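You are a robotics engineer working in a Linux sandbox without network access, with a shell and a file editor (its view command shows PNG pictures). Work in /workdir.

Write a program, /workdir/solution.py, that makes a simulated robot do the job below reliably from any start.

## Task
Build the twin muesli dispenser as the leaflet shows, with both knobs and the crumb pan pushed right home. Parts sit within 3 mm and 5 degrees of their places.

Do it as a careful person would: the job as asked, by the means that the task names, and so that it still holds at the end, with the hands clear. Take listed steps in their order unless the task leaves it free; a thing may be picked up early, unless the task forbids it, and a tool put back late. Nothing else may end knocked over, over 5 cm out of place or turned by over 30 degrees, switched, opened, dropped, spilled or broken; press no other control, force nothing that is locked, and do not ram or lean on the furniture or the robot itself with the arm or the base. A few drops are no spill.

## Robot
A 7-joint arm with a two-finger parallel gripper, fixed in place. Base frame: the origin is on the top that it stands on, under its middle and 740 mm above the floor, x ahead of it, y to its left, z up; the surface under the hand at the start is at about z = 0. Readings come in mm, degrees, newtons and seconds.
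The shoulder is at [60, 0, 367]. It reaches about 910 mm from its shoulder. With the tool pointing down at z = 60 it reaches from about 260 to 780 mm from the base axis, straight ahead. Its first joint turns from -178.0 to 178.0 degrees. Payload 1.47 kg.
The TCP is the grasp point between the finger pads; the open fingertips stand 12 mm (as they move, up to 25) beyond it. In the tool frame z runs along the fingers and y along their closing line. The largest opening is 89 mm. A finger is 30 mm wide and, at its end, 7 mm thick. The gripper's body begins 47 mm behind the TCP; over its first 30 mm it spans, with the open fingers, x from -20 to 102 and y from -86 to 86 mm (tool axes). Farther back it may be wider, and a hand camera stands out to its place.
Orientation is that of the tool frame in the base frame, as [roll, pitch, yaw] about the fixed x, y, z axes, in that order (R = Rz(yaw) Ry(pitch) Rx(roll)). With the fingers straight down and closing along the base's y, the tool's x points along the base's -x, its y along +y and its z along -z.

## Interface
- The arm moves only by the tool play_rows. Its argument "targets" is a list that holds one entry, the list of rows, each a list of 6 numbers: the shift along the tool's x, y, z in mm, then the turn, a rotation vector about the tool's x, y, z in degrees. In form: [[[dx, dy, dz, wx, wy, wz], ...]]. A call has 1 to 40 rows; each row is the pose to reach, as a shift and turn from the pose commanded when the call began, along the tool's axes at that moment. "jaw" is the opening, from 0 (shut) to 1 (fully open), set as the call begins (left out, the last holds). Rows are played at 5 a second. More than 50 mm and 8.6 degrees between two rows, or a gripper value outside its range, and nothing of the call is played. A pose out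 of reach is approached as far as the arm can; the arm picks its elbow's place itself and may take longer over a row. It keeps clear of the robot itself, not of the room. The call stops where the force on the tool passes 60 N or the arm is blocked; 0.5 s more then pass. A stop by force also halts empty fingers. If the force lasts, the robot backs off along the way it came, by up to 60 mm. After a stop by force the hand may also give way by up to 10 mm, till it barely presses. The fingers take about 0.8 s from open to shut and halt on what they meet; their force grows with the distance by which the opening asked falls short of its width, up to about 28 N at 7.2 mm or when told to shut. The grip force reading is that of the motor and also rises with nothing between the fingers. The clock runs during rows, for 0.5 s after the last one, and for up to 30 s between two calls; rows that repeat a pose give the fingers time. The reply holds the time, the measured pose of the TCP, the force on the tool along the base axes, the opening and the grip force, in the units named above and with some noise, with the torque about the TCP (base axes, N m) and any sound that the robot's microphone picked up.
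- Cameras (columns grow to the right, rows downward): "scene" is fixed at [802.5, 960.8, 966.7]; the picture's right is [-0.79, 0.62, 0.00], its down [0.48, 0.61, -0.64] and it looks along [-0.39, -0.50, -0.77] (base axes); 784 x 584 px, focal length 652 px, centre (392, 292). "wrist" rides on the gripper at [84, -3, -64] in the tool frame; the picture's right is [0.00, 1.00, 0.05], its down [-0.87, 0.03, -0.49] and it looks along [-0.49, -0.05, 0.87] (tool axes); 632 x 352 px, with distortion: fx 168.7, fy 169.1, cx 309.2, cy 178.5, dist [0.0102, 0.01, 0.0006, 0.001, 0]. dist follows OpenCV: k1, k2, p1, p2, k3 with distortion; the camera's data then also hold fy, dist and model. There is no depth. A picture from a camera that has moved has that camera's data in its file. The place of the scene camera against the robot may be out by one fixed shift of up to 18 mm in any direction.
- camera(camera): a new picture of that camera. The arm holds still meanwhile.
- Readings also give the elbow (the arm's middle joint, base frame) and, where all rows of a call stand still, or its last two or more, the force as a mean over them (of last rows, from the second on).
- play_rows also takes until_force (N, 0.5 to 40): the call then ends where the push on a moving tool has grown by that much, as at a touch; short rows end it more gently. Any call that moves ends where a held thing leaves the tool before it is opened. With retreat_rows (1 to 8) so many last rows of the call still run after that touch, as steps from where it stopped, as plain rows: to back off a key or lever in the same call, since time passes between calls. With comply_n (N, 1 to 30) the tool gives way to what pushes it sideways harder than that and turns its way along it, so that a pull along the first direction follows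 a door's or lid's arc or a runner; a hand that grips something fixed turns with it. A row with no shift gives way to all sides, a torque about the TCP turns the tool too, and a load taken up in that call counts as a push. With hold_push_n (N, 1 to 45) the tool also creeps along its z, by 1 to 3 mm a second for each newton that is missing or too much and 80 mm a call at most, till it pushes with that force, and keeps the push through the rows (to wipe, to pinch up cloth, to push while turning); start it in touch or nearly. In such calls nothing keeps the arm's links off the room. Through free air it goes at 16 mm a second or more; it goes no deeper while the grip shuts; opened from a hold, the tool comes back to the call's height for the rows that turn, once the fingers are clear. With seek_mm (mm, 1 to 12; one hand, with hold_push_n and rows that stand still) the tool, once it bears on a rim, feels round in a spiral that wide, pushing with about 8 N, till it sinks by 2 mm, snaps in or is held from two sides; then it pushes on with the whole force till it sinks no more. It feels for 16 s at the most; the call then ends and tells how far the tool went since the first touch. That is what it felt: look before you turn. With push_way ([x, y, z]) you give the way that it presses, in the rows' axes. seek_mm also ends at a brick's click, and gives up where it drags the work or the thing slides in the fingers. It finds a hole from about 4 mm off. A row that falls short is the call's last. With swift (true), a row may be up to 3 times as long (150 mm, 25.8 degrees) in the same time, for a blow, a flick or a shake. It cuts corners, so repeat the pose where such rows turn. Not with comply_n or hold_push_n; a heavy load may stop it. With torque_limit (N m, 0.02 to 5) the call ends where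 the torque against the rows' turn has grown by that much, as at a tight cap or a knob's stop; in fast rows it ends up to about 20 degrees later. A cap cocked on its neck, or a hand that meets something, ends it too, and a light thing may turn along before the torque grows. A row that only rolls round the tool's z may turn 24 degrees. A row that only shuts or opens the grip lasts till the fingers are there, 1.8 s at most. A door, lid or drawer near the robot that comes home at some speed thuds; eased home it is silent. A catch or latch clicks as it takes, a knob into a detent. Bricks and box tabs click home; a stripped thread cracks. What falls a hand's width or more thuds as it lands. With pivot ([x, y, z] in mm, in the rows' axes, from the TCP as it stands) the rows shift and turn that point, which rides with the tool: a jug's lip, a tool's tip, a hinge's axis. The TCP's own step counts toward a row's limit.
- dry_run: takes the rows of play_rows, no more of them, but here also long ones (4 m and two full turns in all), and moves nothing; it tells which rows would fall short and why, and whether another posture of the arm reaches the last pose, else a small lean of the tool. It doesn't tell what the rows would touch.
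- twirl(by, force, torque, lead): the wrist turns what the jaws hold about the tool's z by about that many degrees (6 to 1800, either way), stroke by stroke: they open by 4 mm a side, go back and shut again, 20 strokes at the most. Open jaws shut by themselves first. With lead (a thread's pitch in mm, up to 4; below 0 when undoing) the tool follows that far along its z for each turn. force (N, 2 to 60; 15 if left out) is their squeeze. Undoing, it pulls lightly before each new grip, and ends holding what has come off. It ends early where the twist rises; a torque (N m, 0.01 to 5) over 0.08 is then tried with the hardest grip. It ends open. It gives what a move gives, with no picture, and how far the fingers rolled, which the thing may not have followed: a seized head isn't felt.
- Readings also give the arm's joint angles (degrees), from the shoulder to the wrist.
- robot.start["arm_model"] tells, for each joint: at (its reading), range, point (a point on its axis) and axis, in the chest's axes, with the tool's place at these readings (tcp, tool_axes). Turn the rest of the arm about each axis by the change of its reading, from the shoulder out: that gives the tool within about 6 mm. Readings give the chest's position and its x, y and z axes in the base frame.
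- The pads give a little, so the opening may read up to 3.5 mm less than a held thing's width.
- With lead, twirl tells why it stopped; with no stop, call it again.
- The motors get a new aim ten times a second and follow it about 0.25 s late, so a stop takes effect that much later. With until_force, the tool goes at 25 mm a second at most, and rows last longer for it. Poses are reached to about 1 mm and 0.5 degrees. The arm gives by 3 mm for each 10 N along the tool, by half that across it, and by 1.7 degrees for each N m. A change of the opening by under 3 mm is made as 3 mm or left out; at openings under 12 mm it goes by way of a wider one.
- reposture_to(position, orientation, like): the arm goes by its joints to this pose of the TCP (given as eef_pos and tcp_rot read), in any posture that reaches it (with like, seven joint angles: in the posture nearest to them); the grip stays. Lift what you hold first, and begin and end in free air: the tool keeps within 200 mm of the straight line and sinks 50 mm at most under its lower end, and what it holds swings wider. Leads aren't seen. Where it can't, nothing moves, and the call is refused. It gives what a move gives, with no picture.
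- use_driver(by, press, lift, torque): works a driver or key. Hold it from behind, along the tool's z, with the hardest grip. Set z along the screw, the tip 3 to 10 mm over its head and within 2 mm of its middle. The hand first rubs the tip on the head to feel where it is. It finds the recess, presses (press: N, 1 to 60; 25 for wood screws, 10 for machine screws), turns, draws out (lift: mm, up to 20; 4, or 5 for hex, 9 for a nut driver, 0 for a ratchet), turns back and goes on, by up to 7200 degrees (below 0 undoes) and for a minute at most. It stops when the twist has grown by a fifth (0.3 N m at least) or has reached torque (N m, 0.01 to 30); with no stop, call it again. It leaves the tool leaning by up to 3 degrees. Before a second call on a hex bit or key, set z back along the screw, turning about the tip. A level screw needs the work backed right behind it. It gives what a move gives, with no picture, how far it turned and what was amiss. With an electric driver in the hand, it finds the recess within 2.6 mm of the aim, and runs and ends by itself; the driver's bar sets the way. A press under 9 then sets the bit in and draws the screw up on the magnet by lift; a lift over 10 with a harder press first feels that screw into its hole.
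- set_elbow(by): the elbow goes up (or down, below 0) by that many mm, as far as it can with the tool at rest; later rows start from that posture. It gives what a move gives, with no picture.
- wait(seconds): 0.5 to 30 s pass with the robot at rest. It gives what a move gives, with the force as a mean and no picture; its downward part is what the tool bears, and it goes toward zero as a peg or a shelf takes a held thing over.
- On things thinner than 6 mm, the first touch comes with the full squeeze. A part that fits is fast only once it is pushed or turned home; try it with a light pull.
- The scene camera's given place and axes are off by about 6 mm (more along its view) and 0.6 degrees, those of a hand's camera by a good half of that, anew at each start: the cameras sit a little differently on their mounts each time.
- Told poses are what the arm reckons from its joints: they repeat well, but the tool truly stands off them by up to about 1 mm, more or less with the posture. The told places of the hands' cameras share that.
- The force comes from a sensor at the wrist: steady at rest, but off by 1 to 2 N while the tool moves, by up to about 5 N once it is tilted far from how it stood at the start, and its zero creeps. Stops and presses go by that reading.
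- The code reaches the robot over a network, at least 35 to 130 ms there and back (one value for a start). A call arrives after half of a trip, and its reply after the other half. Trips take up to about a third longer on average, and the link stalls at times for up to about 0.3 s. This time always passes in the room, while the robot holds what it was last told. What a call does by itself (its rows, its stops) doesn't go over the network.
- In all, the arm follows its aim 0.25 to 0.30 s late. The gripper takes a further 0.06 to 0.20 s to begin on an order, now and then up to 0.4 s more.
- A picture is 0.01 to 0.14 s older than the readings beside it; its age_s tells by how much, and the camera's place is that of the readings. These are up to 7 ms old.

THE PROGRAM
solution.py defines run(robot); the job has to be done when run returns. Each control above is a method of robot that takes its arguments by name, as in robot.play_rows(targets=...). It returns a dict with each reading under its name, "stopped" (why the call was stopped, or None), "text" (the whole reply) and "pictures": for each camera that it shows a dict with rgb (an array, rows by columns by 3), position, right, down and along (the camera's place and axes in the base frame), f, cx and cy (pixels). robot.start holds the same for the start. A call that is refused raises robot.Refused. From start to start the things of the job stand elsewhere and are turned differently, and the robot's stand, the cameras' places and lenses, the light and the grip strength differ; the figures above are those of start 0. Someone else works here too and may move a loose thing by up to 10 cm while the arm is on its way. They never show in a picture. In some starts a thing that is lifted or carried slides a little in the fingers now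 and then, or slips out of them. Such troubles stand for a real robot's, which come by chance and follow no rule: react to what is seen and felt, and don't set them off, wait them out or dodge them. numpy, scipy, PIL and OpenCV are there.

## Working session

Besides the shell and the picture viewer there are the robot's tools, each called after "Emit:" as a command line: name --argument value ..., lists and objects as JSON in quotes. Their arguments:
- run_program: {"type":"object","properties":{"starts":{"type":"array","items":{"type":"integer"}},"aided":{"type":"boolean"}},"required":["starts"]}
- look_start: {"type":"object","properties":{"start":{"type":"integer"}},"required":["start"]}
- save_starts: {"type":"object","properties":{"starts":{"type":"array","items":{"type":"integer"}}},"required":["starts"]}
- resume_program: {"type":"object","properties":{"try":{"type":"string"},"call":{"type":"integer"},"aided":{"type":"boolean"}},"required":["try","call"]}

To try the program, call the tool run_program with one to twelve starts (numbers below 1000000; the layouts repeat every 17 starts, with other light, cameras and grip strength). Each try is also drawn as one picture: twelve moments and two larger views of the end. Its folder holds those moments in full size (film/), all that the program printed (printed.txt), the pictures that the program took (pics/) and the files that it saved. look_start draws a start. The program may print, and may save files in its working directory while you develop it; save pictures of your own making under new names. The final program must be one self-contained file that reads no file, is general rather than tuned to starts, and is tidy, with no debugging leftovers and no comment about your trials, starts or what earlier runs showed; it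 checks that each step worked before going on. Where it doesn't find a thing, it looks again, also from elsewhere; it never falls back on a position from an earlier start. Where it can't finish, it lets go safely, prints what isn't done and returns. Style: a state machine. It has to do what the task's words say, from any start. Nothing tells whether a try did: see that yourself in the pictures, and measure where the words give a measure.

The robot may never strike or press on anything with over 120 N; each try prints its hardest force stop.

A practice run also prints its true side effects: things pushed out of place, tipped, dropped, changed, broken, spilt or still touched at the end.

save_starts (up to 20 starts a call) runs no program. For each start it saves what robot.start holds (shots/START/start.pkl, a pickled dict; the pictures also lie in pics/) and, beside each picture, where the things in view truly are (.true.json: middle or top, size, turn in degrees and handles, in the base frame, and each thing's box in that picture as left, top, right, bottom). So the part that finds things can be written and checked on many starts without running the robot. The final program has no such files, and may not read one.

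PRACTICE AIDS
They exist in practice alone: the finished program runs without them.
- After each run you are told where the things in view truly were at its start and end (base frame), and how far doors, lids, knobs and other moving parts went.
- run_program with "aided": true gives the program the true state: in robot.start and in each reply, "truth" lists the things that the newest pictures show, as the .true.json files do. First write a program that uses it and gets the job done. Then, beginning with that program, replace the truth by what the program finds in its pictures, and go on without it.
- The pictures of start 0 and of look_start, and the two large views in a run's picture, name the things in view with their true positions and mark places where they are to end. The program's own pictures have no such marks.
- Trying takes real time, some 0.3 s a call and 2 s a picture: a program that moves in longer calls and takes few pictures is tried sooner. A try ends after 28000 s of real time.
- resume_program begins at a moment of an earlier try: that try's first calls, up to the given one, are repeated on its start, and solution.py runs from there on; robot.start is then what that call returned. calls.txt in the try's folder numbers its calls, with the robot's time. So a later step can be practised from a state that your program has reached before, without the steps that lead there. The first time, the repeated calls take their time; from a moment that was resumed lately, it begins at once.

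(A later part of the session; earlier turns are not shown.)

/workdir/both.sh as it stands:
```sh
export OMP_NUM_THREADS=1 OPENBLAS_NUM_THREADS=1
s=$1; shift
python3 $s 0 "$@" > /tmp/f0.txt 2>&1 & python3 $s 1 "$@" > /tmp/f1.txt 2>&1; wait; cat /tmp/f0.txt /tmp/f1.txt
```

```bash
cd /workdir && cat src/37_world.py
```

```text
class World:
    """What is known about the table and everything on it."""

    # In the order in which they are sought: the plainest first.
    STOCK = {"chute": 2, "wheel": 2, "lid": 2, "leaflet": 1, "pan": 1, "rest": 2, "holder": 2,
             "hopper": 2, "knob": 2, "muesli tag": 1, "granola tag": 1}
    SMALL = "tag", "knob"
    SURE, LIKELY, FAINT = 0.5, 0.36, 0.27  # levels of `match`

    def __init__(self, mounts):
        self.mounts, self.stand, self.things = mounts, None, []
        self.seated = {}  # the fitted parts, by the labels of their steps
        self.dropped = set()  # the kinds of which a part has fallen, so that it may lie any way
        self.past = []  # the first pictures of the table, less the things that were on it
        self.footprints = []  # points that are known to be on the table
        self.scene_known = False  # whether the scene camera's mount has been fitted

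    @property
    def table(self):
        return self.stand.pose[2, 3] if self.stand else 0.0

    @property
    def built(self):
        return [self.stand, *self.seated.values()]

    def named(self, *names):
        return [thing for thing in self.things if thing.name in names]

    def others(self, thing):
        return [other for other in self.things if other is not thing]

    def loose(self, name):
        return [thing for thing in self.named(name) if thing not in self.seated.values()]

    def seat(self, step):
        """Where a step's part belongs, going by the part that takes it."""
        for host in STEPS:
            if host.label == step.into and host.label in self.seated:
                return self.seated[host.label].frame(inverse(host.seat) @ step.seat)
        return self.stand.frame(step.seat)

    def goals(self, step):
        """The poses in which the hand may leave a step's part."""
        return [self.seat(step) @ shift(y=-step.short) @ twin for twin in SHAPES[step.part].twins]

    def legs(self, step):
        """The legs of a step in the base frame; without a step, those for setting a part aside."""
        return np.array(step.legs if step else [(0, 0, 25)]) @ self.stand.pose[:3, :3].T * self.stand.size

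    def table_spots(self, outline):
        """Places where a thing with this outline would be well on the table."""
        spots = grid(self.stand.pose, 600, 300, 20)
        sides = ConvexHull(np.vstack(self.footprints)[:, :2]).equations
        reach = 0.8 * (outline @ sides[:, :2].T).max(0)
        return spots[(spots[:, :2] @ sides[:, :2].T + sides[:, 2] + reach).max(1) < 0]

    def missing(self):
        return [name for name, count in self.STOCK.items() if len(self.named(name)) < count]

    def lose(self, part):
        self.things.remove(part)
        self.dropped.add(part.name)

    def find_stand(self, views, near):
        turns, spots = [turn(z=angle) for angle in range(0, 360, 3)], grid(shift(*near), 250, 250, 7)
        stands = [guess for size in (0.94, 0.98, 1.02, 1.06)
                  for guess in guesses(Thing("stand", SAME, size), turns, spots, views, [], 2)]
        for stand in stands:
            refit(stand, views, [], (8, 8, 6, 0, 0, 3, 0.03), (5, 4, 3, 2, 1.5))
        stands = [stand for stand in stands if match(stand, views, []) > self.LIKELY]
        if stands:
            self.stand = max(stands, key=lambda stand: match(stand, views, []))
            self.things = [self.stand]
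        return bool(stands)

    def calibrate_wrist(self, views):
        """Fits the stand and the wrist camera's mount to views taken with the hand wide open."""
        fingers, pairs, scores = Shape(finger_solids(round(WIDEST)), 4), [], 0
        offsets = np.vstack([grid(shift(z=z), 8, 8, 1) for z in range(-16, 17)])
        for view in views:
            hand = Thing("fingers", view.robot_parts[0].pose, body=fingers.body)
            hand.shape = fingers
            pairs.append((hand, view))
            scores += rough_match(hand, hand.pose[None], -offsets @ view.told[:3, :3].T, view)
        mount = self.mounts["wrist"] @ shift(*offsets[scores.argmax()])
        stand, pose, size = self.stand, self.stand.pose, self.stand.size

        def apply(values):
            self.mounts["wrist"] = mount @ nudge(values)
            stand.pose, stand.size = pose @ nudge(values[6:]), size + values[12]

        apply(np.zeros(13))
        refit(stand, views, [], (8, 8, 8, 0, 0, 2, 0.03), (6, 5, 4, 3))
        pose, size = stand.pose, stand.size
        fit_edges(pairs + [(stand, view) for view in views], self.things, apply,
                  (2, 2, 3, 0.4, 0.4, 0.4, 5, 5, 5, 0, 0, 2, 0.03), (3, 3, 2.5, 2, 2, 1.5, 1.2))

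    def calibrate_scene(self, views):
        """Fits the scene camera's mount to the things that the wrist camera has placed."""
        def score(mount):
            self.mounts["scene"] = mount
            return sum(rough_match(thing, thing.pose[None], np.zeros((1, 3)), views[-1]).sum()
                       for thing in self.things)

        start = max((shift(*spot) for spot in grid(SAME, 42, 42, 6)), key=score)

        def apply(values):
            self.mounts["scene"] = start @ nudge(values)

        fit_edges(list(itertools.product(self.things, views)), self.things, apply,
                  (15, 15, 20, 0.8, 0.8, 0.8), (6, 5, 4, 3, 2, 2, 1.5))
        self.scene_known = True

    def areas(self, name, spots):
        """These spots of the table, and the higher ones among them at which such a thing may lie."""
        tops, spots = [], spots[PEDESTAL.body.distance(spots + (0, 0, 85)) > -10]
        for host in self.things if name in self.dropped else self.named("rest") * name.endswith(self.SMALL):
            for middle, half_x, half_y in host.shape.ledges:
                under = (np.abs(host.local(spots) - middle)[:, :2] < (half_x, half_y)).all(1)
                if under.any():
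                    tops.append(grid(host.frame(shift(*middle)), half_x + 6, half_y + 7, 3))
                    spots = spots[~under | (middle[2] > 20)]
        if name in self.dropped:
            gaps = np.min([thing.body.distance(thing.local(spots)) for thing in self.things], 0)
            tops.append(spots[gaps < SHAPES[name].body.radius] + (0, 0, 9))
        return [area for area in (spots, *tops) if len(area)]

    def sightings(self, model, rest, spots, views, others, count):
        """Things like the model, lying in one way, where the views suggest them."""
        turns = resting_turns(model, rest, 440 / (model.body.radius + 10))
        tries = [guess for area in self.areas(model.name, spots)
                 for guess in guesses(model, turns, area, views, others, count)]
        if len(model.shape.twins) == 1:
            tries += [model.at(guess.pose @ HALF_TURN) for guess in tries[:4]]
        if model.name == "hopper" and rest is model.shape.rests[0]:
            tries += [model.at(holder.frame(shift(z=9))) for holder in self.named("holder")
                      if holder.pose[2, 2] > 0 and length(spots - holder.middle).min() < 20]
        shown = [(guess, best_views(guess, views, others, 6)) for guess in tries]
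        found = [self.settled(guess, best, others) for guess, best in shown if len(best) > min(2, len(views) / 4)]
        if model.name in self.dropped:
            found = [way for thing in found for way in self.supported(thing, others)]
        return found

    def supported(self, thing, others):
        """What may be true of a level sighting: itself, the same leaning on something, or nothing."""
        bed = self.bedded(thing, others)
        if bed.askew:
            return [self.settled(guess, thing.views, others) for guess in (bed.at(thing.pose), bed)]
        return [thing] if thing.foot < bed.foot + 2.5 else []

    def bedded(self, thing, others):
        """The thing as it would come to lie on the table and on whatever else is under it."""
        points, middle = thing.world(thinned(thing.shape.skin, 400)), thing.world(thing.shape.core.mean(0))
        levels = np.arange(max(self.table, thing.foot - 30), thing.foot + 32)
        columns, ground = points[:, None] * (1, 1, 0) + np.outer(levels - 1.7, (0, 0, 1)), levels[0]
        for other in others:
            if length(other.middle - middle) < other.body.radius + thing.body.radius + 30:
                inside = other.body.distance(other.local(columns)) < -1.2
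                ground = np.maximum(ground, np.where(inside, levels, levels[0]).max(1))
        arms = np.column_stack([np.ones(len(points)), (points - middle)[:, :2]])
        rise, x, y = linprog((1, 0, 0), -arms, points[:, 2] - ground, bounds=[(None, None), *[(-0.7, 0.7)] * 2]).x
        bed = thing.at(shift(*middle + (0, 0, rise)) @ turn(*np.degrees([y, -x])) @ shift(*-middle) @ thing.pose)
        bed.askew = np.hypot(x, y) > 0.03
        return bed

    def settled(self, thing, views, others):
        """The thing, fitted to the views and scored by them."""
        refit(thing, views, others, (5, 5, 4, 6, 6, 5) if thing.askew else (5, 5, 0.5, 0, 0, 5), (3.5, 2.5, 2, 1.5))
        thing.views, thing.score = views, match(thing, views, others)
        strayed = thing.name.endswith(self.SMALL) and thing.foot < self.table + 3
        if thing.askew or (strayed and thing.name not in self.dropped):
            thing.score *= 0.87  # so many poses offer many chance likenesses
        if thing.name in self.dropped:  # what showed at that place before the fall is something else
            thing.score -= max(0, match(thing, best_views(thing, self.past, others, 4), others) - self.FAINT)
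            if thing.name.endswith("tag"):
                thing.score *= 0.6 + 0.4 * ramp(lettering(thing, views, others), -0.12, 0.08)
        return thing

    def quarter_turns(self, tag, others):
        """Sightings like this one, but with each other edge of the tag as its foot."""
        middle = shift(*tag.body.middle)
        return [self.settled(tag.at(tag.frame(middle @ turn(y=angle) @ inverse(middle))), tag.views, others)
                for angle in (90, 180, 270)]

    def sift(self, found, others, count):
        """The best of the sightings that can all be true."""
        def distinct(things):
            chosen = []
            for thing in sorted(things, key=lambda thing: -thing.score):
                if not any(self.clash(thing, other) for other in [*others, *chosen]):
                    chosen.append(thing)
            return chosen

        best = distinct(found)[:count + 2]
        nearby = [self.settled(thing.at(shift(*turn(z=angle)[:3, 0] * 4) @ thing.pose), thing.views, others)
                  for thing in best for angle in range(0, 360, 72)]
        self.log = [thing.score for thing in distinct(best + nearby)]  # DEV
        return distinct(best + nearby)[:count]

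    def find(self, name, views, spots, others, count):
        """Up to so many things of one kind that the views show at these spots."""
        model, found = Thing(name, SAME, self.stand.size), []
        views = [view.without(others) for view in views]
        for rest in model.shape.rests:
            found = self.sift(found + self.sightings(model, rest, spots, views, others, 4 + 3 * count), others, count)
            if sum(thing.score > self.SURE for thing in found) == count and name not in self.dropped:
                break
        if found and name in self.dropped and name.endswith("tag"):
            found = self.sift(found + self.quarter_turns(found[0], others), others, count)
        for thing in found:
            thing.views = [view.source for view in thing.views]
        return [thing for thing in found if thing.score > self.FAINT]

    def find_missing(self, views):
        """Adds the missing things that the views show, and returns them."""
        known, spots = len(self.things), grid(self.stand.pose @ shift(y=30), 650, 320, 5)
        for name in self.missing():
            usable = [view for view in views if view.camera == "wrist" or self.scene_known]
            if name == "leaflet":
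                self.calibrate_scene([view for view in views if view.camera == "scene"])
                self.find_leaflet(views)
            else:
                self.things += self.find(name, usable, spots, self.things, self.STOCK[name] - len(self.named(name)))
        return self.things[known:]

    def confirm(self, thing, views):
        """Keeps a doubtful thing only if closer views show it, and as they show it."""
        self.things.remove(thing)
        found = self.find(thing.name, views + thing.views, self.near(thing, 24, 3), self.things, 1)
        self.things += [thing for thing in found if thing.score > self.LIKELY]

    def near(self, thing, reach, step):
        """Spots of the table around a thing."""
        return grid(shift(*thing.middle[:2], self.table), reach, reach, step)

    def clash(self, thing, other):
        """Whether two things cannot both be where they seem to be."""
        if (thing.shape.hue == "wood") != (other.shape.hue == "wood"):
            return False
        if thing.name in self.dropped and thing.name != other.name:
            return other.body.distance(other.local(thing.world(thing.shape.core))).min() < -3.5
        return (length(thing.middle - other.middle) < 20
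                or max(overlap(thing, other), overlap(other, thing)) > 5)

    def find_leaflet(self, views):
        turns = [turn(z=heading(self.stand.pose) + angle) for angle in np.arange(-6, 7, 1.5)]
        spots = grid(self.stand.pose @ shift(y=250), 600, 200, 7)
        boards = [guess for size in (0.92, 0.95, 0.98, 1.01, 1.04, 1.07)
                  for guess in guesses(Thing("leaflet", SAME, size), turns, spots, views, [], 1)]
        for board in boards:
            refit(board, views, self.things, (8, 8, 0, 0, 0, 2, 0.03), (5, 4, 3, 2, 1.5))
            board.score = match(board, views, self.things)
        boards.sort(key=lambda board: -board.score)
        self.things += [board for board in boards[:1] if board.score > self.LIKELY]

    def follow(self, thing, views):
        """Finds a loose thing anew at about its place.  Tells how well it shows."""
        others = self.others(thing)
        thing.views = views + best_views(thing, thing.views, others, 3)
        refit(thing, thing.views, others, (3, 3, *[2 * thing.askew] * 3, 3), (4, 3, 2, 1.5))
        thing.score = match(thing, views, others, by_colour=False)
        return thing.score

    def relocate(self, thing, views):
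        """Moves a thing to a place nearby if the views show it much better there."""
        here = match(thing, views, self.others(thing), by_colour=False)
        for moved in self.find(thing.name, views, self.near(thing, 112, 4), self.others(thing), 1):
            if moved.score > max(here + 0.1, self.LIKELY) and (here < self.LIKELY or self.clash(moved, thing)):
                thing.pose, thing.views, thing.score = nearest_twin(moved, thing.pose), moved.views, moved.score

    def follow_others(self, part, views):
        """Finds the other loose things that have been moved.  Tells whether there are any."""
        moved = False
        for thing in self.things:
            if thing is not part and thing not in self.built and thing.name != "leaflet":
                points, others, pose = thing.world(thing.shape.core), self.others(thing), thing.pose
                showing = [view for view in views if view.sees(points, others).mean() * view.detail(thing.middle) > 0.35]
                thing.score = max((match(thing, [view], others, by_colour=False) for view in showing), default=1)
                if thing.score < self.FAINT:
                    self.relocate(thing, views)
                    moved |= thing.pose is not pose
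        return moved

    def follow_held(self, part, views):
        """Finds out whether the part has slid or swung between the pads.  Tells how well it shows."""
        def fitted(slide, swing, play):
            guess = part.at(pads @ shift(z=slide) @ turn(y=swing) @ inverse(pads) @ part.pose)
            refit(guess, views, others, (play, 0.05, 2 + play, 0.1, 1.5 + play, spin), (4, 3, 2, 1.5), pads)
            doubt = 0.005 * min(12, sum(mismatch(guess, part.pose))) + 0.01 * play
            guess.score = match(guess, views, others, by_colour=False) - doubt
            return guess

        tool, others, spin = views[0].robot_parts[0].pose, self.others(part), 3 if part.name == "lid" else 0.1
        pads = tool @ shift(z=15) @ turn(y=np.degrees(np.arctan2(-tool[2, 0], -tool[2, 2])))
        found = [fitted(slide, swing, 0.1) for slide in range(0, 31, 5) for swing in (0, -7, 7)]
        if all(guess.score < self.FAINT for guess in found):
            found += [fitted(slide, swing, 4) for slide in (0, 8, 16) for swing in range(-96, 97, 8)]
        best = max(found, key=lambda guess: guess.score)
        self.seen = best.pose  # DEV
        if best.score > max(0.23, match(part, views, others, by_colour=False)) and max(mismatch(best, part.pose)) > 1.3:
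            part.pose = nearest_twin(best, part.pose)
        return best.score

    def follow_stand(self, views):
        """Finds the stand anew, with all that is fitted to it: it slides easily.

        A held part may block the wrist camera, so only the scene camera can tell that it is elsewhere.
        """
        def fitted(guess):
            riders = [thing.at(guess.pose @ inverse(self.stand.pose) @ thing.pose) for thing in self.built[1:]]
            refit(guess, views, loose + riders, (3, 3, 0, 0, 0, 1.5), (7, 5, 3, 2, 1.5))
            guess.score = max(match(guess, shown, loose + riders) for shown in (views, scenes))
            return guess

        loose = [thing for thing in self.things if thing not in self.built]
        scenes = [view for view in views if view.camera == "scene"]
        stand = fitted(self.stand.at(self.stand.pose))
        if scenes and stand.score < self.SURE:
            turns = [turn(z=heading(stand.pose) + angle) for angle in range(-40, 41, 2)]
            for guess in map(fitted, guesses(stand, turns, self.near(stand, 112, 4), scenes, [], 4)):
                if guess.score > max(stand.score, self.LIKELY) + 0.1:
                    stand = guess
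        if stand.score > self.LIKELY:
            slide = stand.pose @ inverse(self.stand.pose)
            for thing in self.built:
                thing.pose = slide @ thing.pose
        return stand.score

    def sway(self, tag, step, view):
        """By how many degrees a tag leans in its slot, going by a picture of it edge-on."""
        def score(angle):
            poses = [self.seat(step) @ shift(y=side) @ turn(x=angle) for side in np.arange(-2, 2.1, 0.4)]
            return max(match(tag.at(pose), [view], self.others(tag), by_colour=False) for pose in poses)

        angles = np.arange(-8, 9)
        return np.average(angles, weights=np.exp(60 * np.array([score(angle) for angle in angles])))

    def follow_seated(self, part, step, views):
        """Finds how a part sits at or near its seat.  Tells how well it shows."""
        seat, way, others, found = self.seat(step), unit(self.legs(step)[-1]), self.others(part), []
        pivot = shift(*part.at(seat).middle - seat[:3, 3]) @ seat
        poses = [shift(*way * out) @ pivot @ turn(y=tilt) @ inverse(pivot) @ seat
                 for out, tilt in ((0, 0), (5, 0), (11, 0), (20, 0), (6, -15), (6, 15))]
        for guess in map(part.at, [part.pose, *poses]):
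            refit(guess, views, others, (2, 2, 2, 2, 2, 2), (4, 3, 2, 1.5))
            doubt = 0.004 * min(sum(misfit(guess, pose)) for pose in (seat, part.pose))
            found.append((match(guess, views, others, by_colour=False) - doubt, guess))
        score, best = max(found, key=lambda entry: entry[0])
        part.pose, part.views = best.pose, views
        return score
```

```bash
cd /workdir && cat src/50_plan.py
```

```text
# --------------------------------------------------------------------------
# Planning grasps and paths
# --------------------------------------------------------------------------

UP = np.array([0.0, 0.0, 1.0])
OVER_ALL = 180  # above this height, the hand passes over any loose thing
HIGH = 340  # and from this one it looks over the table
STAND_OFF = 55  # from here the hand takes its last look at a part

# How the hand comes to a part and leaves it.  `back` leads the empty hand away,
# `legs` the loaded one; `empty` and `loaded` are the (pose, joints) at their free ends.
Visit = namedtuple("Visit", "cost contact opening back legs empty loaded")
Plan = namedtuple("Plan", "cost part goal grip take hold pick put")


def cost_of(plan):
    return plan.cost if plan else 1000.0


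def lean(pose):
    """The tool's angle from straight down."""
    return np.degrees(np.arccos(np.clip(-pose[2, 2], -1, 1)))


def hand_room(body, poses, points):
    """The least distance, up to 10 mm, between the points and the hand at these poses."""
    room = 10.0
    for pose in poses:
        local = carry(inverse(pose), points)
        local = local[((local > body.corners.min(0) - room) & (local < body.corners.max(0) + room)).all(1)]
        near = sum(((local > solid.min(0) - room) & (local < solid.max(0) + room)).all(1)
                   for solid in body.solids)
        room = body.distance(local[near > 0]).min(initial=room)
        if room < 0:
            break
    return room


def to_segment(points, a, b):
    share = np.clip(np.sum((points - a) * (b - a), -1) / length(b - a) ** 2, 0, 1)
    return length(points - a - share[..., None] * (b - a))


class Planner:
    """Plans among a fixed set of obstacles."""

    PEDESTAL_SKIN = PEDESTAL.body.skin(10)

    def __init__(self, arm, things, table):
        self.chain, self.lens, self.things, self.table = arm.chain, arm.lens, things, table
        self.points = np.vstack([self.PEDESTAL_SKIN] + [thing.world(thing.shape.bounds) for thing in things])
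        self.tree = cKDTree(self.points, balanced_tree=False)
        self.visits = {}  # those that have been worked out so far

    def hand_room(self, poses, gap):
        body = hand_body(round(gap), self.lens)
        lowest = min(carry(pose, body.corners)[:, 2].min() for pose in poses)
        near = self.points[length(self.points - poses[0][:3, 3]) < 380]
        return min(lowest - self.table + 1.5, hand_room(body, poses, near))

    def room(self, points, limit):
        """The least distance, up to the limit, from the points to any obstacle."""
        points = points.reshape(-1, 3)
        return min(limit, self.tree.query(points, distance_upper_bound=limit)[0].min(),
                   points[:, 2].min() - self.table)

    def arm_room(self, joints, riders):
        """The room around the limbs in these postures, and between them and what rides on the tool."""
        limbs, shoulder = self.chain.limbs(joints), self.chain.shoulder
        rooms = [self.room(np.linspace(a, b, 7), radius + 40) - radius for a, b, radius in limbs]
        riders = self.riding(joints, thinned(riders, 200))
        rooms.append(to_segment(riders, shoulder * (1, 1, 0), shoulder).min() - 55)
        rooms.append(to_segment(riders, shoulder, limbs[0][1][:, None]).min() - 45)
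        return min(rooms)

    def riding(self, joints, points):
        tools = self.chain.place(joints)[0]
        return points @ tools[:, :3, :3].swapaxes(1, 2) + tools[:, None, :3, 3]

    def riders(self, gap, part, hold):
        """Points of the hand and of the part that it holds, if any, in the tool's frame."""
        load = [] if hold is None else [part.at(inverse(hold)).world(thinned(part.shape.skin, 300))]
        return np.vstack([hand_skin(round(gap), self.lens), *load])

    def route(self, start, end, riders):
        """Postures that lead safely from one to the other."""
        def room(joints):
            points = self.riding(joints, riders)
            return min(self.room(points, 40), self.arm_room(joints, riders),
                       30 + points[..., 2].min() - lowest)

        lowest = min(self.table + OVER_ALL, self.riding(np.array([start, end]), riders)[..., 2].min() - 10)
        at_ends = room(np.array([start, end]))
        best, enough = (min(4, at_ends - 3), None), min(28, at_ends - 3)
        for stops in self.detours(start, end):
            stops = [start, *stops, end]
            least = min(room(np.linspace(a, b, int(np.abs(b - a) @ (4, 4, 2, 3, 1, 2, 1) / 11) + 2))
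                        for a, b in zip(stops, stops[1:]))
            if least > best[0]:
                best = least, stops[1:]
                if least >= enough:
                    break
        return best[1]

    def detours(self, start, end):
        """Ever higher stops between two postures."""
        yield []
        for height in (260, 340, 420, 500, 580):
            stops = []
            for joints in (start, end):
                pose = self.chain.place(joints)[0]
                radius = np.clip(length((pose[:3, 3] - self.chain.shoulder)[:2]), 320, 600)
                pose[:3, 3] = self.chain.around(self.chain.bearing(pose[:3, 3]), radius,
                                                max(height, pose[2, 3]))[:3, 3]
                raised, reached = self.chain.solve(pose, joints)
                if reached:
                    stops.append(raised)
                    yield [raised]
            yield stops
        for arch in ((-5, 0, 115, 0, 70), (-5, 0, 95, 0, 90), (5, 0, 65, 0, 110)):
            stops = [np.array([joints[0], *arch, joints[6]]) for joints in (start, end)]
            yield from ([stops[0]], [stops[1]], stops)

    def posture(self, contact, paths, gap):
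        """The best posture at `contact` that can follow all the paths: its cost, and where each ends."""
        best, riders = (np.inf, None), hand_skin(round(gap), self.lens)
        for joints in self.chain.postures(contact):
            cost, ends, passed = self.chain.strain(joints), [], [joints]
            for path, least in paths:
                postures = self.chain.follow(path, joints) if cost < best[0] else []
                if len(postures) < least:
                    break
                cost += 3 * (len(path) - len(postures))
                ends.append((path[len(postures) - 1], postures[-1]))
                passed += postures
            else:
                room = self.arm_room(np.array(passed), riders)
                cost += 0.06 * max(0, 30 - room) ** 2
                if room > 5 and cost < best[0]:
                    best = cost, ends
        return best

    def viewpoint(self, pose):
        """The same for the open hand at one pose."""
        return self.posture(pose, [([pose], 1)], WIDEST)

    @staticmethod
    def way_out(contact, legs, rise):
        """Poses that lead from a contact along some legs and then up, and how many of them are a must."""
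        path = [contact]
        for leg in legs:
            path += between(path[-1], shift(*leg) @ path[-1], 14)
        return path[1:] + between(path[-1], shift(z=rise) @ path[-1], 28), len(path)

    def lift(self, part):
        """The legs along which a part comes clear: straight up, or else out from under something."""
        skin = part.world(thinned(part.shape.skin, 300))
        near = [thing for thing in [PEDESTAL, *self.things]
                if length((thing.middle - part.middle)[:2]) < thing.body.radius + part.body.radius + 100]
        options = [np.array([30 * UP])] + [np.array([rise * UP, turn(z=heading(part.pose) + angle)[:3, 0] * reach])
                                           for reach in (25, 60, 120) for rise in (12, 0.5) for angle in range(0, 360, 45)]
        for legs in options:
            points = np.vstack([skin + pose[:3, 3] for pose in self.way_out(SAME, [*legs, 150 * UP], 1)[0]])
            if all(thing.body.distance(thing.local(points)).min() > -2.5 for thing in near):
                return legs
        return options[0]

    def visit(self, part, grasp, width, legs):
        """How to take or leave the part where it is.  With it, the hand moves along the legs."""
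        contact = part.pose @ grasp
        if not self.chain.postures(contact):
            return None
        loaded = self.way_out(contact, legs, max(45, OVER_ALL + self.table - part.foot - legs[:, 2].sum()))
        room = self.hand_room([contact] + loaded[0], width)
        if room < 1.5:
            return None
        options, skin = [], part.world(part.shape.skin)
        for (spare, cost), back in itertools.product(((20, 0), (13, 3), (7, 10), (30, 5)), (-contact[:3, 2], UP)):
            opening, back = min(width + spare, WIDEST), back * STAND_OFF
            empty = self.way_out(contact, [back], max(30, OVER_ALL + 20 + self.table - contact[2, 3] - back[2]))
            poses = [contact] + empty[0]
            if hand_room(hand_body(round(opening), self.lens), poses[:5], skin) > 2.5:
                least = min(room, self.hand_room(poses, opening))
                if least > 1.5:
                    options.append((cost + max(0, 7 - least) ** 2, opening, back, empty))
                if least >= min(room, 7):
                    break
        for cost, opening, back, empty in sorted(options, key=lambda option: option[0]):
            strain, ends = self.posture(contact, (empty, loaded), opening)
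            if ends:
                return Visit(cost + strain, contact, opening, back, legs, *ends)
        return None

    @staticmethod
    def grasps(part, skews):
        """Each way to grip the part as it lies: (cost, grip, tool pose to take it, to hold it).

        The poses are in the part's frame.  They differ where the pads come at it
        askew, so that it turns square to them as it is lifted.
        """
        found = {}
        for grip, twin, angle, flip, skew in itertools.product(
                part.shape.grips, part.shape.twins, range(-180, 180, 15), (SAME, HALF_TURN), skews):
            frame = part.at(twin).frame(grip.frame) @ turn(y=angle) @ shift(x=12 * grip.shallow * np.sign(angle)) @ flip
            if lean(part.pose @ frame) < 65 and not (grip.shallow and skew):
                grip = grip._replace(width=grip.width * part.size)
                for rank, bite in enumerate(grip.bites):
                    depth = shift(z=bite * part.size - fingertip(grip.width))
                    take = frame @ turn(x=skew) @ depth
                    found[tuple(take.round(2).flat)] = grip.cost + 8 * rank + 2 * abs(skew), grip, take, frame @ depth
        return found.values()

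    def transfer(self, part, goals, legs, shunned, skews=(0,)):
        """The best plan that takes the part to one of the goals, avoiding the shunned tool poses."""
        def unease(pose):
            repeats = sum(max(apart(pose, other)) < 5 for other in shunned)
            return (lean(pose) / 11) ** 2 + 15 * max(0, -pose[2, 0]) + 40 * repeats

        def visit(pose, grasp, width, way):
            key = tuple(np.concatenate([pose @ grasp, part.at(pose).middle, way], axis=None).round(2))
            if key not in self.visits:
                self.visits[key] = self.visit(part.at(pose), grasp, width, way)
            return self.visits[key]

        options, best, lift = [], None, self.lift(part)
        for cost, grip, take, hold in self.grasps(part, skews):
            cost += unease(part.pose @ take)
            for goal in goals:
                if lean(goal @ hold) < 80:
                    blind = 30 * max(0, -(goal @ hold)[:2, 0] @ unit(legs[0])[:2])
                    options.append((cost + unease(goal @ hold) + blind, goal, grip, take, hold))
        for cost, goal, grip, take, hold in sorted(options, key=lambda option: option[0]):
            if cost + 3 >= cost_of(best):
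                break
            pick = visit(part.pose, take, grip.width, lift)
            put = cost + cost_of(pick) < cost_of(best) and visit(goal, hold, grip.width, legs)
            if cost + cost_of(pick) + cost_of(put) < cost_of(best):
                best = Plan(cost + pick.cost + put.cost, part, goal, grip, take, hold, pick, put)
        return best

    def lowered(self, plan):
        """The same plan with the part carried no higher than its way calls for."""
        def at_height(visit, height):
            pose = shift(z=height - visit.loaded[0][2, 3]) @ visit.loaded[0]
            return visit._replace(loaded=(pose, self.chain.solve(pose, visit.loaded[1])[0]))

        def room(joints):
            return min(self.room(self.riding(joints, riders), 40), self.arm_room(joints, riders))

        visits, riders = (plan.pick, plan.put), self.riders(plan.grip.width, plan.part, plan.hold)
        for height in np.arange(max(visit.contact[2, 3] + visit.legs[:, 2].sum() for visit in visits) + 12,
                                min(visit.loaded[0][2, 3] for visit in visits) - 50, 20):
            pick, put = (at_height(visit, height) for visit in visits)
            joints = np.linspace(pick.loaded[1], put.loaded[1], 60)
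            if room(joints) > np.clip(room(joints[[0, -1]]) - 2, 20, 30):
                return plan._replace(pick=pick, put=put)
        return plan

    def push(self, point, stroke):
        """How the shut fingertips can come to a point and push it on by a level stroke."""
        way, options = unit(stroke), []
        for side, tilt, roll in itertools.product((0, -20, 20, -40, 40), (10, 20, 30, 45, 60), (0, 90, 180, 270)):
            tool = turn(z=np.degrees(np.arctan2(way[1], way[0])) + side) @ turn(y=-tilt) @ DOWN @ turn(z=roll)
            corners = carry(tool, np.vstack(finger_solids(0)))
            foremost = corners[corners @ way > (corners @ way).max() - 0.1].mean(0)
            if foremost @ tool[:3, 2] > fingertip(0) - 5:
                options.append((abs(side) + tilt / 2, shift(*point - foremost) @ tool))
        best = None
        for cost, contact in sorted(options, key=lambda option: option[0]):
            ahead = between(contact, shift(*stroke) @ contact, 14)
            empty = self.way_out(contact, [-15 * way], max(60, OVER_ALL + 20 + self.table - contact[2, 3]))
            room = self.hand_room(ahead + [contact] + empty[0], 0) if cost < cost_of(best) else 0
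            if room > 3:
                strain, ends = self.posture(contact, (empty, (ahead, len(ahead))), 0)
                cost += strain + max(0, 9 - room) ** 2
                if cost < cost_of(best):
                    best = Visit(cost, contact, 0, -15 * way, [stroke], *ends)
        return best

    def lookouts(self, subject, count, joints):
        """(Pose, joints) for close looks at a thing from different sides."""
        options, chosen, point = [], [], subject.middle
        others = [thing for thing in self.things if thing is not subject and not thing.shape.clear]
        for side, distance, roll in itertools.product(range(0, 360, 30), (170, 250, 320), (0, 90, -90, 180)):
            sight = shift(*point) @ turn(z=side) @ turn(y=33) @ shift(z=distance) @ DOWN
            pose = sight @ turn(z=roll) @ turn(y=18) @ shift(*np.negative(self.lens))
            hand = carry(pose, hand_skin(round(WIDEST), self.lens))
            if (hand[:, 2].min() > self.table + OVER_ALL and self.room(hand, 40) > 35
                    and not any(thing.hides(point[None] + 25 * UP, sight[:3, 3]) for thing in others)):
                cost, ends = self.viewpoint(pose)
                if ends:
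                    options.append((cost + distance / 4, side, ends[0]))
        while options and len(chosen) < count:
            _, side, end = min(options, key=lambda option: (
                option[0] + np.abs(option[2][1] - joints).max() / 15
                + sum(max(0, 100 - abs(wrap(option[1] - other))) for other, _ in chosen)))
            chosen.append((side, end))
            joints = end[1]
        return [end for _, end in chosen]


class Strategy:
    """Decides which part is moved next, and where to."""

    EASY, HARD = 68, 160  # costs of plans

    def __init__(self, arm, world):
        self.arm, self.world = arm, world
        self.shunned = []  # tool poses at which something went wrong
        self.cleared = []  # poses of parts that will stay within reach

    def planner(self, without=None, things=None):
        things = [thing for thing in things or self.world.things if thing is not without]
        return Planner(self.arm, things, self.world.table)

    def fitting(self, part, step, planner, skews=(0,)):
        return planner.transfer(part, self.world.goals(step), self.world.legs(step), self.shunned, skews)

    def at_its_turn(self, part, step):
        """A planner for the time when all else up to this kind of part is fitted."""
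        last = max(k for k, other in enumerate(STEPS) if other.part == part.name)
        fitted = [Thing(other.part, self.world.seat(other), part.size)
                  for other in STEPS[:last + 1] if other is not step]
        gone = {thing.name for thing in fitted} - {part.name}
        return self.planner(part, fitted + [thing for thing in self.world.things if thing.name not in gone])

    def free_places(self, part, planner):
        """The part at places where it has room and is easy to reach: lists of it in several turns, the best first."""
        def places(thing):
            outline = thing.world(thinned(thing.shape.skin, 150))[:, :2]
            spots, chosen = self.world.table_spots(outline), []
            room = obstacles.query(spots[:, None, :2] + outline, distance_upper_bound=90)[0].min(1, initial=90)
            worth = room - np.abs(length((spots - self.arm.chain.shoulder)[:, :2]) - 430) / 4
            for k in np.argsort(-worth):
                if room[k] > 18 and all(length(spots[k] - spot) > 90 for spot in chosen):
                    chosen.append(spots[k])
            return [thing.at(shift(*spot) @ thing.pose) for spot in chosen[:5]]

        obstacles = cKDTree(np.unique(planner.points[:, :2] // 3, axis=0) * 3 + 1.5)
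        for rest in part.shape.rests:
            for things in itertools.zip_longest(*[places(part.at(pose)) for pose in resting_turns(part, rest, 45)]):
                yield [thing for thing in things if thing]

    def parking(self, part, step, limits):
        """A plan that sets the part down where its step will cost less than the first limit that can be met."""
        now, later = self.planner(part), self.at_its_turn(part, step)
        for limit in limits:
            for places in self.free_places(part, now):
                goals = [thing.pose @ twin for thing in places
                         if cost_of(self.fitting(thing, step, later)) < limit for twin in part.shape.twins]
                plan = now.transfer(part, goals, self.world.legs(None), self.shunned, (0, -15, 15))
                if plan:
                    return plan
        return None

    def setting_down(self, plan, hold):
        """The plan with another goal for the held part: where it was, or else wherever it can lie as it is held."""
        part, planner, origin = plan.part, self.planner(plan.part), plan.pick.contact @ inverse(plan.take)
        options = [(origin, plan.pick.legs)] + [(thing.pose @ twin, self.world.legs(None)) for places
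                                                in self.free_places(part, planner) for thing in places
                                                for twin in part.shape.twins]
        for limit, (goal, legs) in itertools.product((40, 70), options):
            if max(apart(goal, plan.goal)) > 10 and lean(goal @ hold) < (70 if goal is origin else limit):
                put = planner.visit(part.at(goal), hold, plan.grip.width, legs)
                if put:
                    return plan._replace(goal=goal, put=put)
        return plan._replace(goal=origin, put=plan.pick)

    def next_move(self, steps):
        """The next plan with its step; without one if it only moves a part to a better place."""
        for step in steps if "crumb pan" in self.world.seated else []:
            for part in self.world.loose(step.part) if step.part in ("hopper", "lid") else []:
                if step.part != steps[0].part and not any(max(apart(part.pose, pose)) < 12 for pose in self.cleared):
                    self.cleared.append(part.pose)
                    if cost_of(self.fitting(part, step, self.at_its_turn(part, step))) > self.EASY:
                        plan = self.parking(part, step, [self.EASY])
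                        if plan:
                            return plan, None

        due, parts = [step for step in steps if step.part == steps[0].part], self.world.loose(steps[0].part)
        if not parts:
            return None, None
        plans = [[self.fitting(part, step, planner) for step in due]
                 for part, planner in zip(parts, map(self.planner, parts))]
        pairings = [[(plans[k][j], due[j]) for k, j in zip(order, range(len(due)))]
                    for order in itertools.permutations(range(len(parts)))]
        pairing = min(pairings, key=lambda pairs: sum(cost_of(plan) for plan, _ in pairs))
        plan, step = min(pairing, key=lambda pair: cost_of(pair[0]))
        if plan:
            return plan, step
        return next((move for move in self.makeshifts(parts, steps) if move[0]), (None, None))

    def makeshifts(self, parts, steps):
        """Moves for parts that do not fit as they lie: setting one down anew, taking it askew, making room."""
        for part in parts:
            yield self.parking(part, steps[0], [self.EASY, self.HARD]), None
        for part in parts:
            yield self.fitting(part, steps[0], self.planner(part), (-15, 15, -30, 30)), steps[0]
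        for other, step in {other: step for step in steps for other in self.world.loose(step.part)}.items():
            if other not in parts and any(length(part.middle - other.middle) < 200 for part in parts):
                yield self.parking(other, step, [self.EASY]), None
```

```bash
cd /workdir && cat t_find.py t_plan.py dev.py rp.py x_log.py
```

```text
from t_sv import *
import dev
def survey(run):
    R,V,T,w=sv(run); SC=[v for v in V if v.camera=='scene']; W=[v for v in V if v.camera=='wrist']; t=time.time(); print(run[-2:],end=': '); V=W+SC[-2:]
    def rep(n):
        k=w.STOCK[n]
        w.log=[x if isinstance(x,tuple) else (x.score,x) for x in w.log]; E=[err(g,T) for s,g in w.log[:k]]; print(n[:3],' '.join(f"{s*100:.0f}"+('' if length(e)<3.9 and a<4 else '?' if a==999 else f'({length(e):.0f},{a:.0f})') for (s,g),(e,a) in zip(w.log,E))+'/'+' '.join(f"{s*100:.0f}"+(str(w.stand.local(g.middle).round().astype(int)) if s>.5 else "") for s,g in w.log[k:k+1]),end=' ')
    f0=w.find; RU=[]
    def f(name,*a):
        r=f0(name,*a); k=w.STOCK[name]
        if len(w.log)>k and w.log[k]>.24 and name[:3] in 'hop kno mue gra': RU.append(f'{name[:3]}{w.log[k]*100:.0f}')
        return r
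    w.find=f
    new=w.find_missing(V); print(' '.join(f'{g.name[:3]}{g.score*100:.0f}'+('' if length(err(g,T)[0])<4.5 and err(g,T)[1]<4 else f'({length(err(g,T)[0]):.0f},{err(g,T)[1]:.0f})') for g in new if g.name[:3] in 'whe hop kno mue gra' or g.score<.5 or length(err(g,T)[0])>9),w.missing(),end=' ')
    print('| rivals',*RU,'t',round(time.time()-t),flush=True)
    pickle.dump(([(x.name,x.pose,x.size) for x in w.things],w.mounts),open(f'{R.run}/world.pkl','wb'))
if __name__=='__main__':
    for r in (RUNS[int(sys.argv[1])::2] if sys.argv[1] in '01' else sys.argv[1:]): survey(r)
from tr import *
for i in map(int,sys.argv[1:]):
    arm,T,st=world_of(i); w=World(arm.mounts); w.stand,w.things=st,T; w.footprints=[t.world(t.body.corners) for t in T]; q=arm.joints; t0=time.time(); print(i,end=': ')
    S=Strategy(arm,w)
    for n in range(20):
        steps=[s for s in STEPS if s.label not in w.seated]
        if not steps: break
        r,step=S.next_move(steps)
        if r:
            p=r.part
            P=S.planner(p); r=P.lowered(r); a=S.planner().route(q,r.pick.empty[1],P.riders(r.pick.opening,None,None))
            b=S.planner(p).route(r.pick.loaded[1],r.put.loaded[1],P.riders(r.grip.width,p,r.hold)); q=r.put.empty[1]
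            if r.cost>30 or not a or not b or not step: print(('' if step else 'PARK ')+f"{p.name[:4]} {r.cost:.0f}(w{r.grip.width/p.size:.0f} L{lean(r.pick.contact):.0f},{lean(r.put.contact):.0f};{r.pick.cost:.0f},{r.put.cost:.0f} j5 {r.pick.empty[1][4]:.0f})",f"[{len(a) if a else 'X'}{len(b) if b else 'X'}]",end=' ')
        else: step=steps[0]; p=w.loose(step.part)[0]; print(step.part,'NONE',end=' ')
        if step: p.pose=w.seat(step); w.seated[step.label]=p
        else: p.pose=r.goal
    print('t',round(time.time()-t0),flush=True)
import glob,pickle,json,os,sys,time,types
import numpy as np, cv2
from mont import mont
np.set_printoptions(precision=2,suppress=True,linewidth=200)
def source(): return '\n\n'.join(open(f).read() for f in sorted(glob.glob('/workdir/src/*.py')))
for _f in sorted(glob.glob('/workdir/src/*.py')): exec(compile(open(_f).read(),_f,'exec'),globals())
def loadpic(png):
    d={k:(np.array(v) if isinstance(v,list) else v) for k,v in json.load(open(png[:-4]+'.json')).items()}
    d['rgb']=cv2.imread(png)[:,:,::-1].copy(); return d
def draw(view,things,others=(),s=2,crop=None,pad=25,col=(0,255,255)):
    im=cv2.resize(view.rgb[:,:,::-1],None,fx=s,fy=s,interpolation=cv2.INTER_CUBIC); al=[]
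    for t in things:
        _,px,n=view.edge_points(t,others); al.append(px)
        for p in ((px+.5)*s-.5).round().astype(int): im[p[1]:p[1]+1+(s>2.5),p[0]:p[0]+1+(s>2.5)]=col
    al=np.vstack(al) if al else []
    if crop and len(al):
        lo=np.maximum(al.min(0)-pad,0); hi=al.max(0)+pad
        im=im[int(lo[1]*s):int(hi[1]*s),int(lo[0]*s):int(hi[0]*s)]
    return im
def drawfit(view,things,others=(),size=420,pad=12):
    al=np.vstack([view.edge_points(t,others)[1] for t in things])
    if not len(al): return np.zeros((10,10,3),np.uint8)
    return draw(view,things,others,min(6,size/(np.ptp(al,axis=0).max()+2*pad)),True,pad)
from tr import *
class Replay:
    def __init__(s,run):
        s.run=run=glob.glob(f'runs/*{run}')[0] if not run.startswith('runs') else run
        s.L=pickle.load(open(f'{run}/log.pkl','rb')); s.r=Fake(); s.r.start=s.L['start']; s.arm=Arm(s.r); s.shots={x['n']:x for x in s.L['shots']}
    def view(s,n):
        x=s.shots[n]; a=s.arm; a.pose,a.joints,a.gap=x['pose'],x['joints'],x['gap']
        s.r.pic=loadpic(sorted(glob.glob(f"{s.run}/pics/*.png"),key=lambda f:int(os.path.basename(f).split('_')[0]))[2+list(s.shots).index(n)]); return a.look(x['cam'])
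    def world(s,n):
        x=s.shots[n]; s.arm.mounts.update(x['mounts']); w=World(s.arm.mounts); w.things=[Thing(*t) for t in x['things']]; w.stand=w.things[0] if w.things else None
        for k,i in x.get('seated',{}).items(): w.seated[k]=w.things[i]
        return w,(w.things[x['part']] if x['part'] is not None else None)
    def truth(s,n,size): return [x for x in (true_thing(t,size) for t in s.shots[n]['truth'] or []) if x]
    def list(s): print(' '.join(f"{n}:{x['state'][:4]}"+('*' if x['cam']=='scene' else '') for n,x in s.shots.items()))
    def show(s,ns,out='v/a.png',cols=2,k=1,over=True):
        ims=[]
        for n in ns:
            w,p=s.world(n); v=s.view(n); ims.append(draw(v,w.things if over else [],w.things,k))
        mont(ims,cols,out,labels=ns)
if __name__=='__main__':
    R=Replay(sys.argv[1])
    if len(sys.argv)>2: R.show([abs(int(a)) for a in sys.argv[2:]],over=int(sys.argv[2])>0)
    else: R.list()
# ---- DEV logging
import pickle,re,time
np.set_printoptions(precision=1,suppress=True,linewidth=200)
_print=print; _log=open('log.txt','w',buffering=1)
def print(*a):
    _print(*a,file=_log)
    if str(a[0])[:1] not in '# ' and 'dropped' not in a[0]: _print(*a)
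LOG=dict(shots=[]); J=[None,'']
NAMES={'crumb pan':'pan','paddle wheel':'wheel','portion knob':'knob','hopper lid':'lid','dispenser stand':'stand','parts rest':'rest','hopper holder':'holder'}
def six(T): return np.r_[T[:3,3],turn_vector(T)]
class Spy:
    def __init__(s,r): s.r=r; s.start=r.start; s.Refused=r.Refused; s.n=0
    def __getattr__(s,k):
        def f(**a):
            j=J[0]
            try: o=getattr(s.r,k)(**a); s.n+=1
            except s.Refused as e: print("    refused",k,e,j.arm.joints.round(),np.round(a.get("like",0))); raise
            if k=='camera':
                w=j.world; arm=j.arm
                LOG['shots'].append(dict(n=s.n,cam=a['camera'],state=J[1],pose=arm.pose,joints=arm.joints,gap=arm.gap,truth=o.get('truth'),hold=j.hold,step=j.step and j.step.label,
                    part=w.things.index(j.part) if j.part in w.things else None,things=[(t.name,t.pose,t.size) for t in w.things],mounts=dict(arm.mounts),seated={k:w.things.index(t) for k,t in w.seated.items()}))
            else:
                extra={x:o[x] for x in o if x not in ('stopped','text','clock','eef_pos','tcp_rot','force','wrist_torque','finger_gap','grip_force','joint angles','elbow','truth','pictures','chest position','chest axes') and 'mean' not in x and 'joints allow' not in x and 'stopped in' not in x and 'played' not in x}
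                if o['stopped'] or extra: print(f'    #{s.n} {k}',(o['stopped'] or '')[:70],extra or '','F',o.get('force'))
            return o
        return f
NOTE=[]
def true_thing(t,size):
    n=NAMES.get(t['name'],t['name'])
    if n not in SHAPES: return None
    R=turn(z=t['yaw'])
    if n=='leaflet': size=t['size'][0]/443
    if n=='hopper' and t['tilt']>45:
        h=t['foot_top_z'][1]-t['foot_top_z'][0]; R=R@(turn(x=-90) if h<98*size else turn(y=90))
    if n=='holder' and t['tilt']>100: R=R@DOWN
    return Thing(n,shift(*t['centre'])@R@shift(*-SHAPES[n].body.middle*size),size)
def judge(w):
    T=[t for x in LOG['shots'][-40 if J[1]=='search' else -2:] for t in x['truth'] or [] if 'centre' in t]; o=[]
    for t in w.things:
        d=min([length(t.middle-x['centre']) for x in T if NAMES.get(x['name'],x['name'])==t.name]+[999])
        if d>4 and t.name not in('leaflet','holder') or t.score<.5 and t.shape.grips and J[1]=='search': o.append(f"{t.name}:{d:.0f}mm|{t.score*100:.0f}")
    return ' '.join(o)+f' missing {w.missing()}'
def f1(v): return ','.join(f'{round(float(x),1)+0:g}' if abs(x)<9.9 else f'{x:.0f}' for x in v)
def spy_state(name):
    f=getattr(Job,name)
    def g(s):
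        J[:]=s,name; t=time.process_time(); a=s.arm; x=''; r=None
        try: r=f(s); return r
        finally:
            if name=='choose' and s.plan and r==State.APPROACH: x=f"== {s.step.label if s.step else 'park '+s.part.name} cost {s.plan.cost:.0f} w{s.plan.grip.width:.0f} lean {lean(s.plan.pick.contact):.0f},{lean(s.plan.put.contact):.0f}"
            if name=='search' or name=='approach' and not r: x=judge(s.world)
            if name=='grasp': x=f"gap {a.gap}"
            if name=='insert' and s.hold is not None: x=f"off {f1(((a.pose@inverse(s.hold))-s.goal)[:3,3]@s.world.stand.pose[:3,:3])}"
            print(f"#{a.robot.n} {name}>{r and r.name[:4]} {x} "+' '.join(NOTE)+(f" cpu{time.process_time()-t:.0f}" if time.process_time()-t>6 else '')); NOTE.clear()
            if name in('check','recover','survey','search'): LOG['start']=a.robot.start; pickle.dump(LOG,open('log.pkl','wb'))
    setattr(Job,name,g)
def spy_fit(name):
    f=getattr(World,name)
    def g(s,*a,**k):
        t=s.stand if 'stand' in name else a[0]; p=s.seat(a[1]) if 'seat' in name else t.pose; m=t.at(p).middle; r=f(s,*a,**k)
        R=J[0].arm.pose[:3,:3] if 'held' in name else s.stand.pose[:3,:3]
        if 'held' in name: t=t.at(s.seen)
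        q=min((t.pose@w for w in t.shape.twins),key=lambda q:apart(p,q)[1])
        d=np.r_[(t.middle-m)@R,turn_vector(q@inverse(p))@R]
        NOTE.append(f"{name[7:] or t.name[:4]}[{f1(d[[0,2,4]] if 'held' in name else d if 'seat' in name else d[[0,1,5]])}|{float(r)*100:.0f}]"); return r
    setattr(World,name,g)
for _s in ('follow','follow_held','follow_stand','follow_seated'): spy_fit(_s)
_creep=Job.creep
def creep(s,end,way,free,*x,**kw):
    a=s.arm; take=a.take; tr=[]; R=s.world.stand.pose[:3,:3]
    def t(*k): take(*k); tr.append(np.r_[(a.pose[:3,3]-end)@R,(a.force-free)@R])
    a.take=t; r='?'
    try: r=_creep(s,end,way,free,*x,**kw); return r
    finally:
        del a.take; LOG.setdefault('creeps',[]).append((a.robot.n,s.step and s.step.label,np.array(tr)))
        if tr: NOTE.append(f"creep({f1([r]) if isinstance(r,float) else r} Fmax {f1(abs(np.array(tr))[:,3:].max(0))})")
Job.creep=creep
for _s in State:
    if hasattr(Job,_s.name.lower()): spy_state(_s.name.lower())
def final(j):
    import resource
    T=j.arm.robot.r.camera(camera='scene').get('truth') or []; w=j.world; o=[]
    T=T+[t for x in LOG['shots'][-6:] for t in x['truth'] or []]
    st=[t for t in T if 'stand' in t['name']]
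    if st:
        S=shift(*st[0]['centre']-w.stand.middle)@w.stand.pose
        for s in [s for s in STEPS if s.label in w.seated]:
            m=Thing(s.part,w.stand.at(S).frame(s.seat),w.stand.size).middle
            c=[t for t in T if NAMES.get(t['name'],t['name'])==s.part]
            if not c: o.append(s.label+' unseen'); continue
            t=min(c,key=lambda t:length(m-t['centre'])); d=(t['centre']-m)@S[:3,:3]; a=(t['yaw']-st[0]['yaw']+90)%180-90; tl=(t['tilt']+45)%90-45
            if length(d)>2.4 or abs(a)>2 or abs(tl)>2: o.append(f"{s.label}[{f1(d)};{a:.0f},{tl:.0f}]")
    print('END',*o,'mem',resource.getrusage(resource.RUSAGE_SELF).ru_maxrss//1000)
_sway=World.sway
def sway(s,t,*a):
    r=_sway(s,t,*a); NOTE.append(f"sway {r:.1f}/{[x['tilt'] for x in LOG['shots'][-1]['truth'] or [] if x['name']==t.name]}"); return r
World.sway=sway
_centre=Job.centre
def centre(s,f):
    _centre(s,f); NOTE.append(f"centre({f1(np.array(s.walls)-np.mean(s.walls[:2]))})")
Job.centre=centre
_seek=Arm.seek
def seek(s,way):
    p=s.pose; _seek(s,way); NOTE.append(f"SEEK({f1((s.pose-p)[:3,3])})")
Arm.seek=seek
def run(robot):
    try: Job(Spy(robot)).run()
    finally:
        try: final(J[0])
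        except Exception as e: print('judge failed',repr(e))
        LOG['start']=robot.start; pickle.dump(LOG,open('log.pkl','wb'))
```

```bash
cd /workdir && time sh both.sh t_find.py
```

```text
Still running in the background as job /tmp/bash_jobs.1000/bba0d426dd86 (pid 12331).
```

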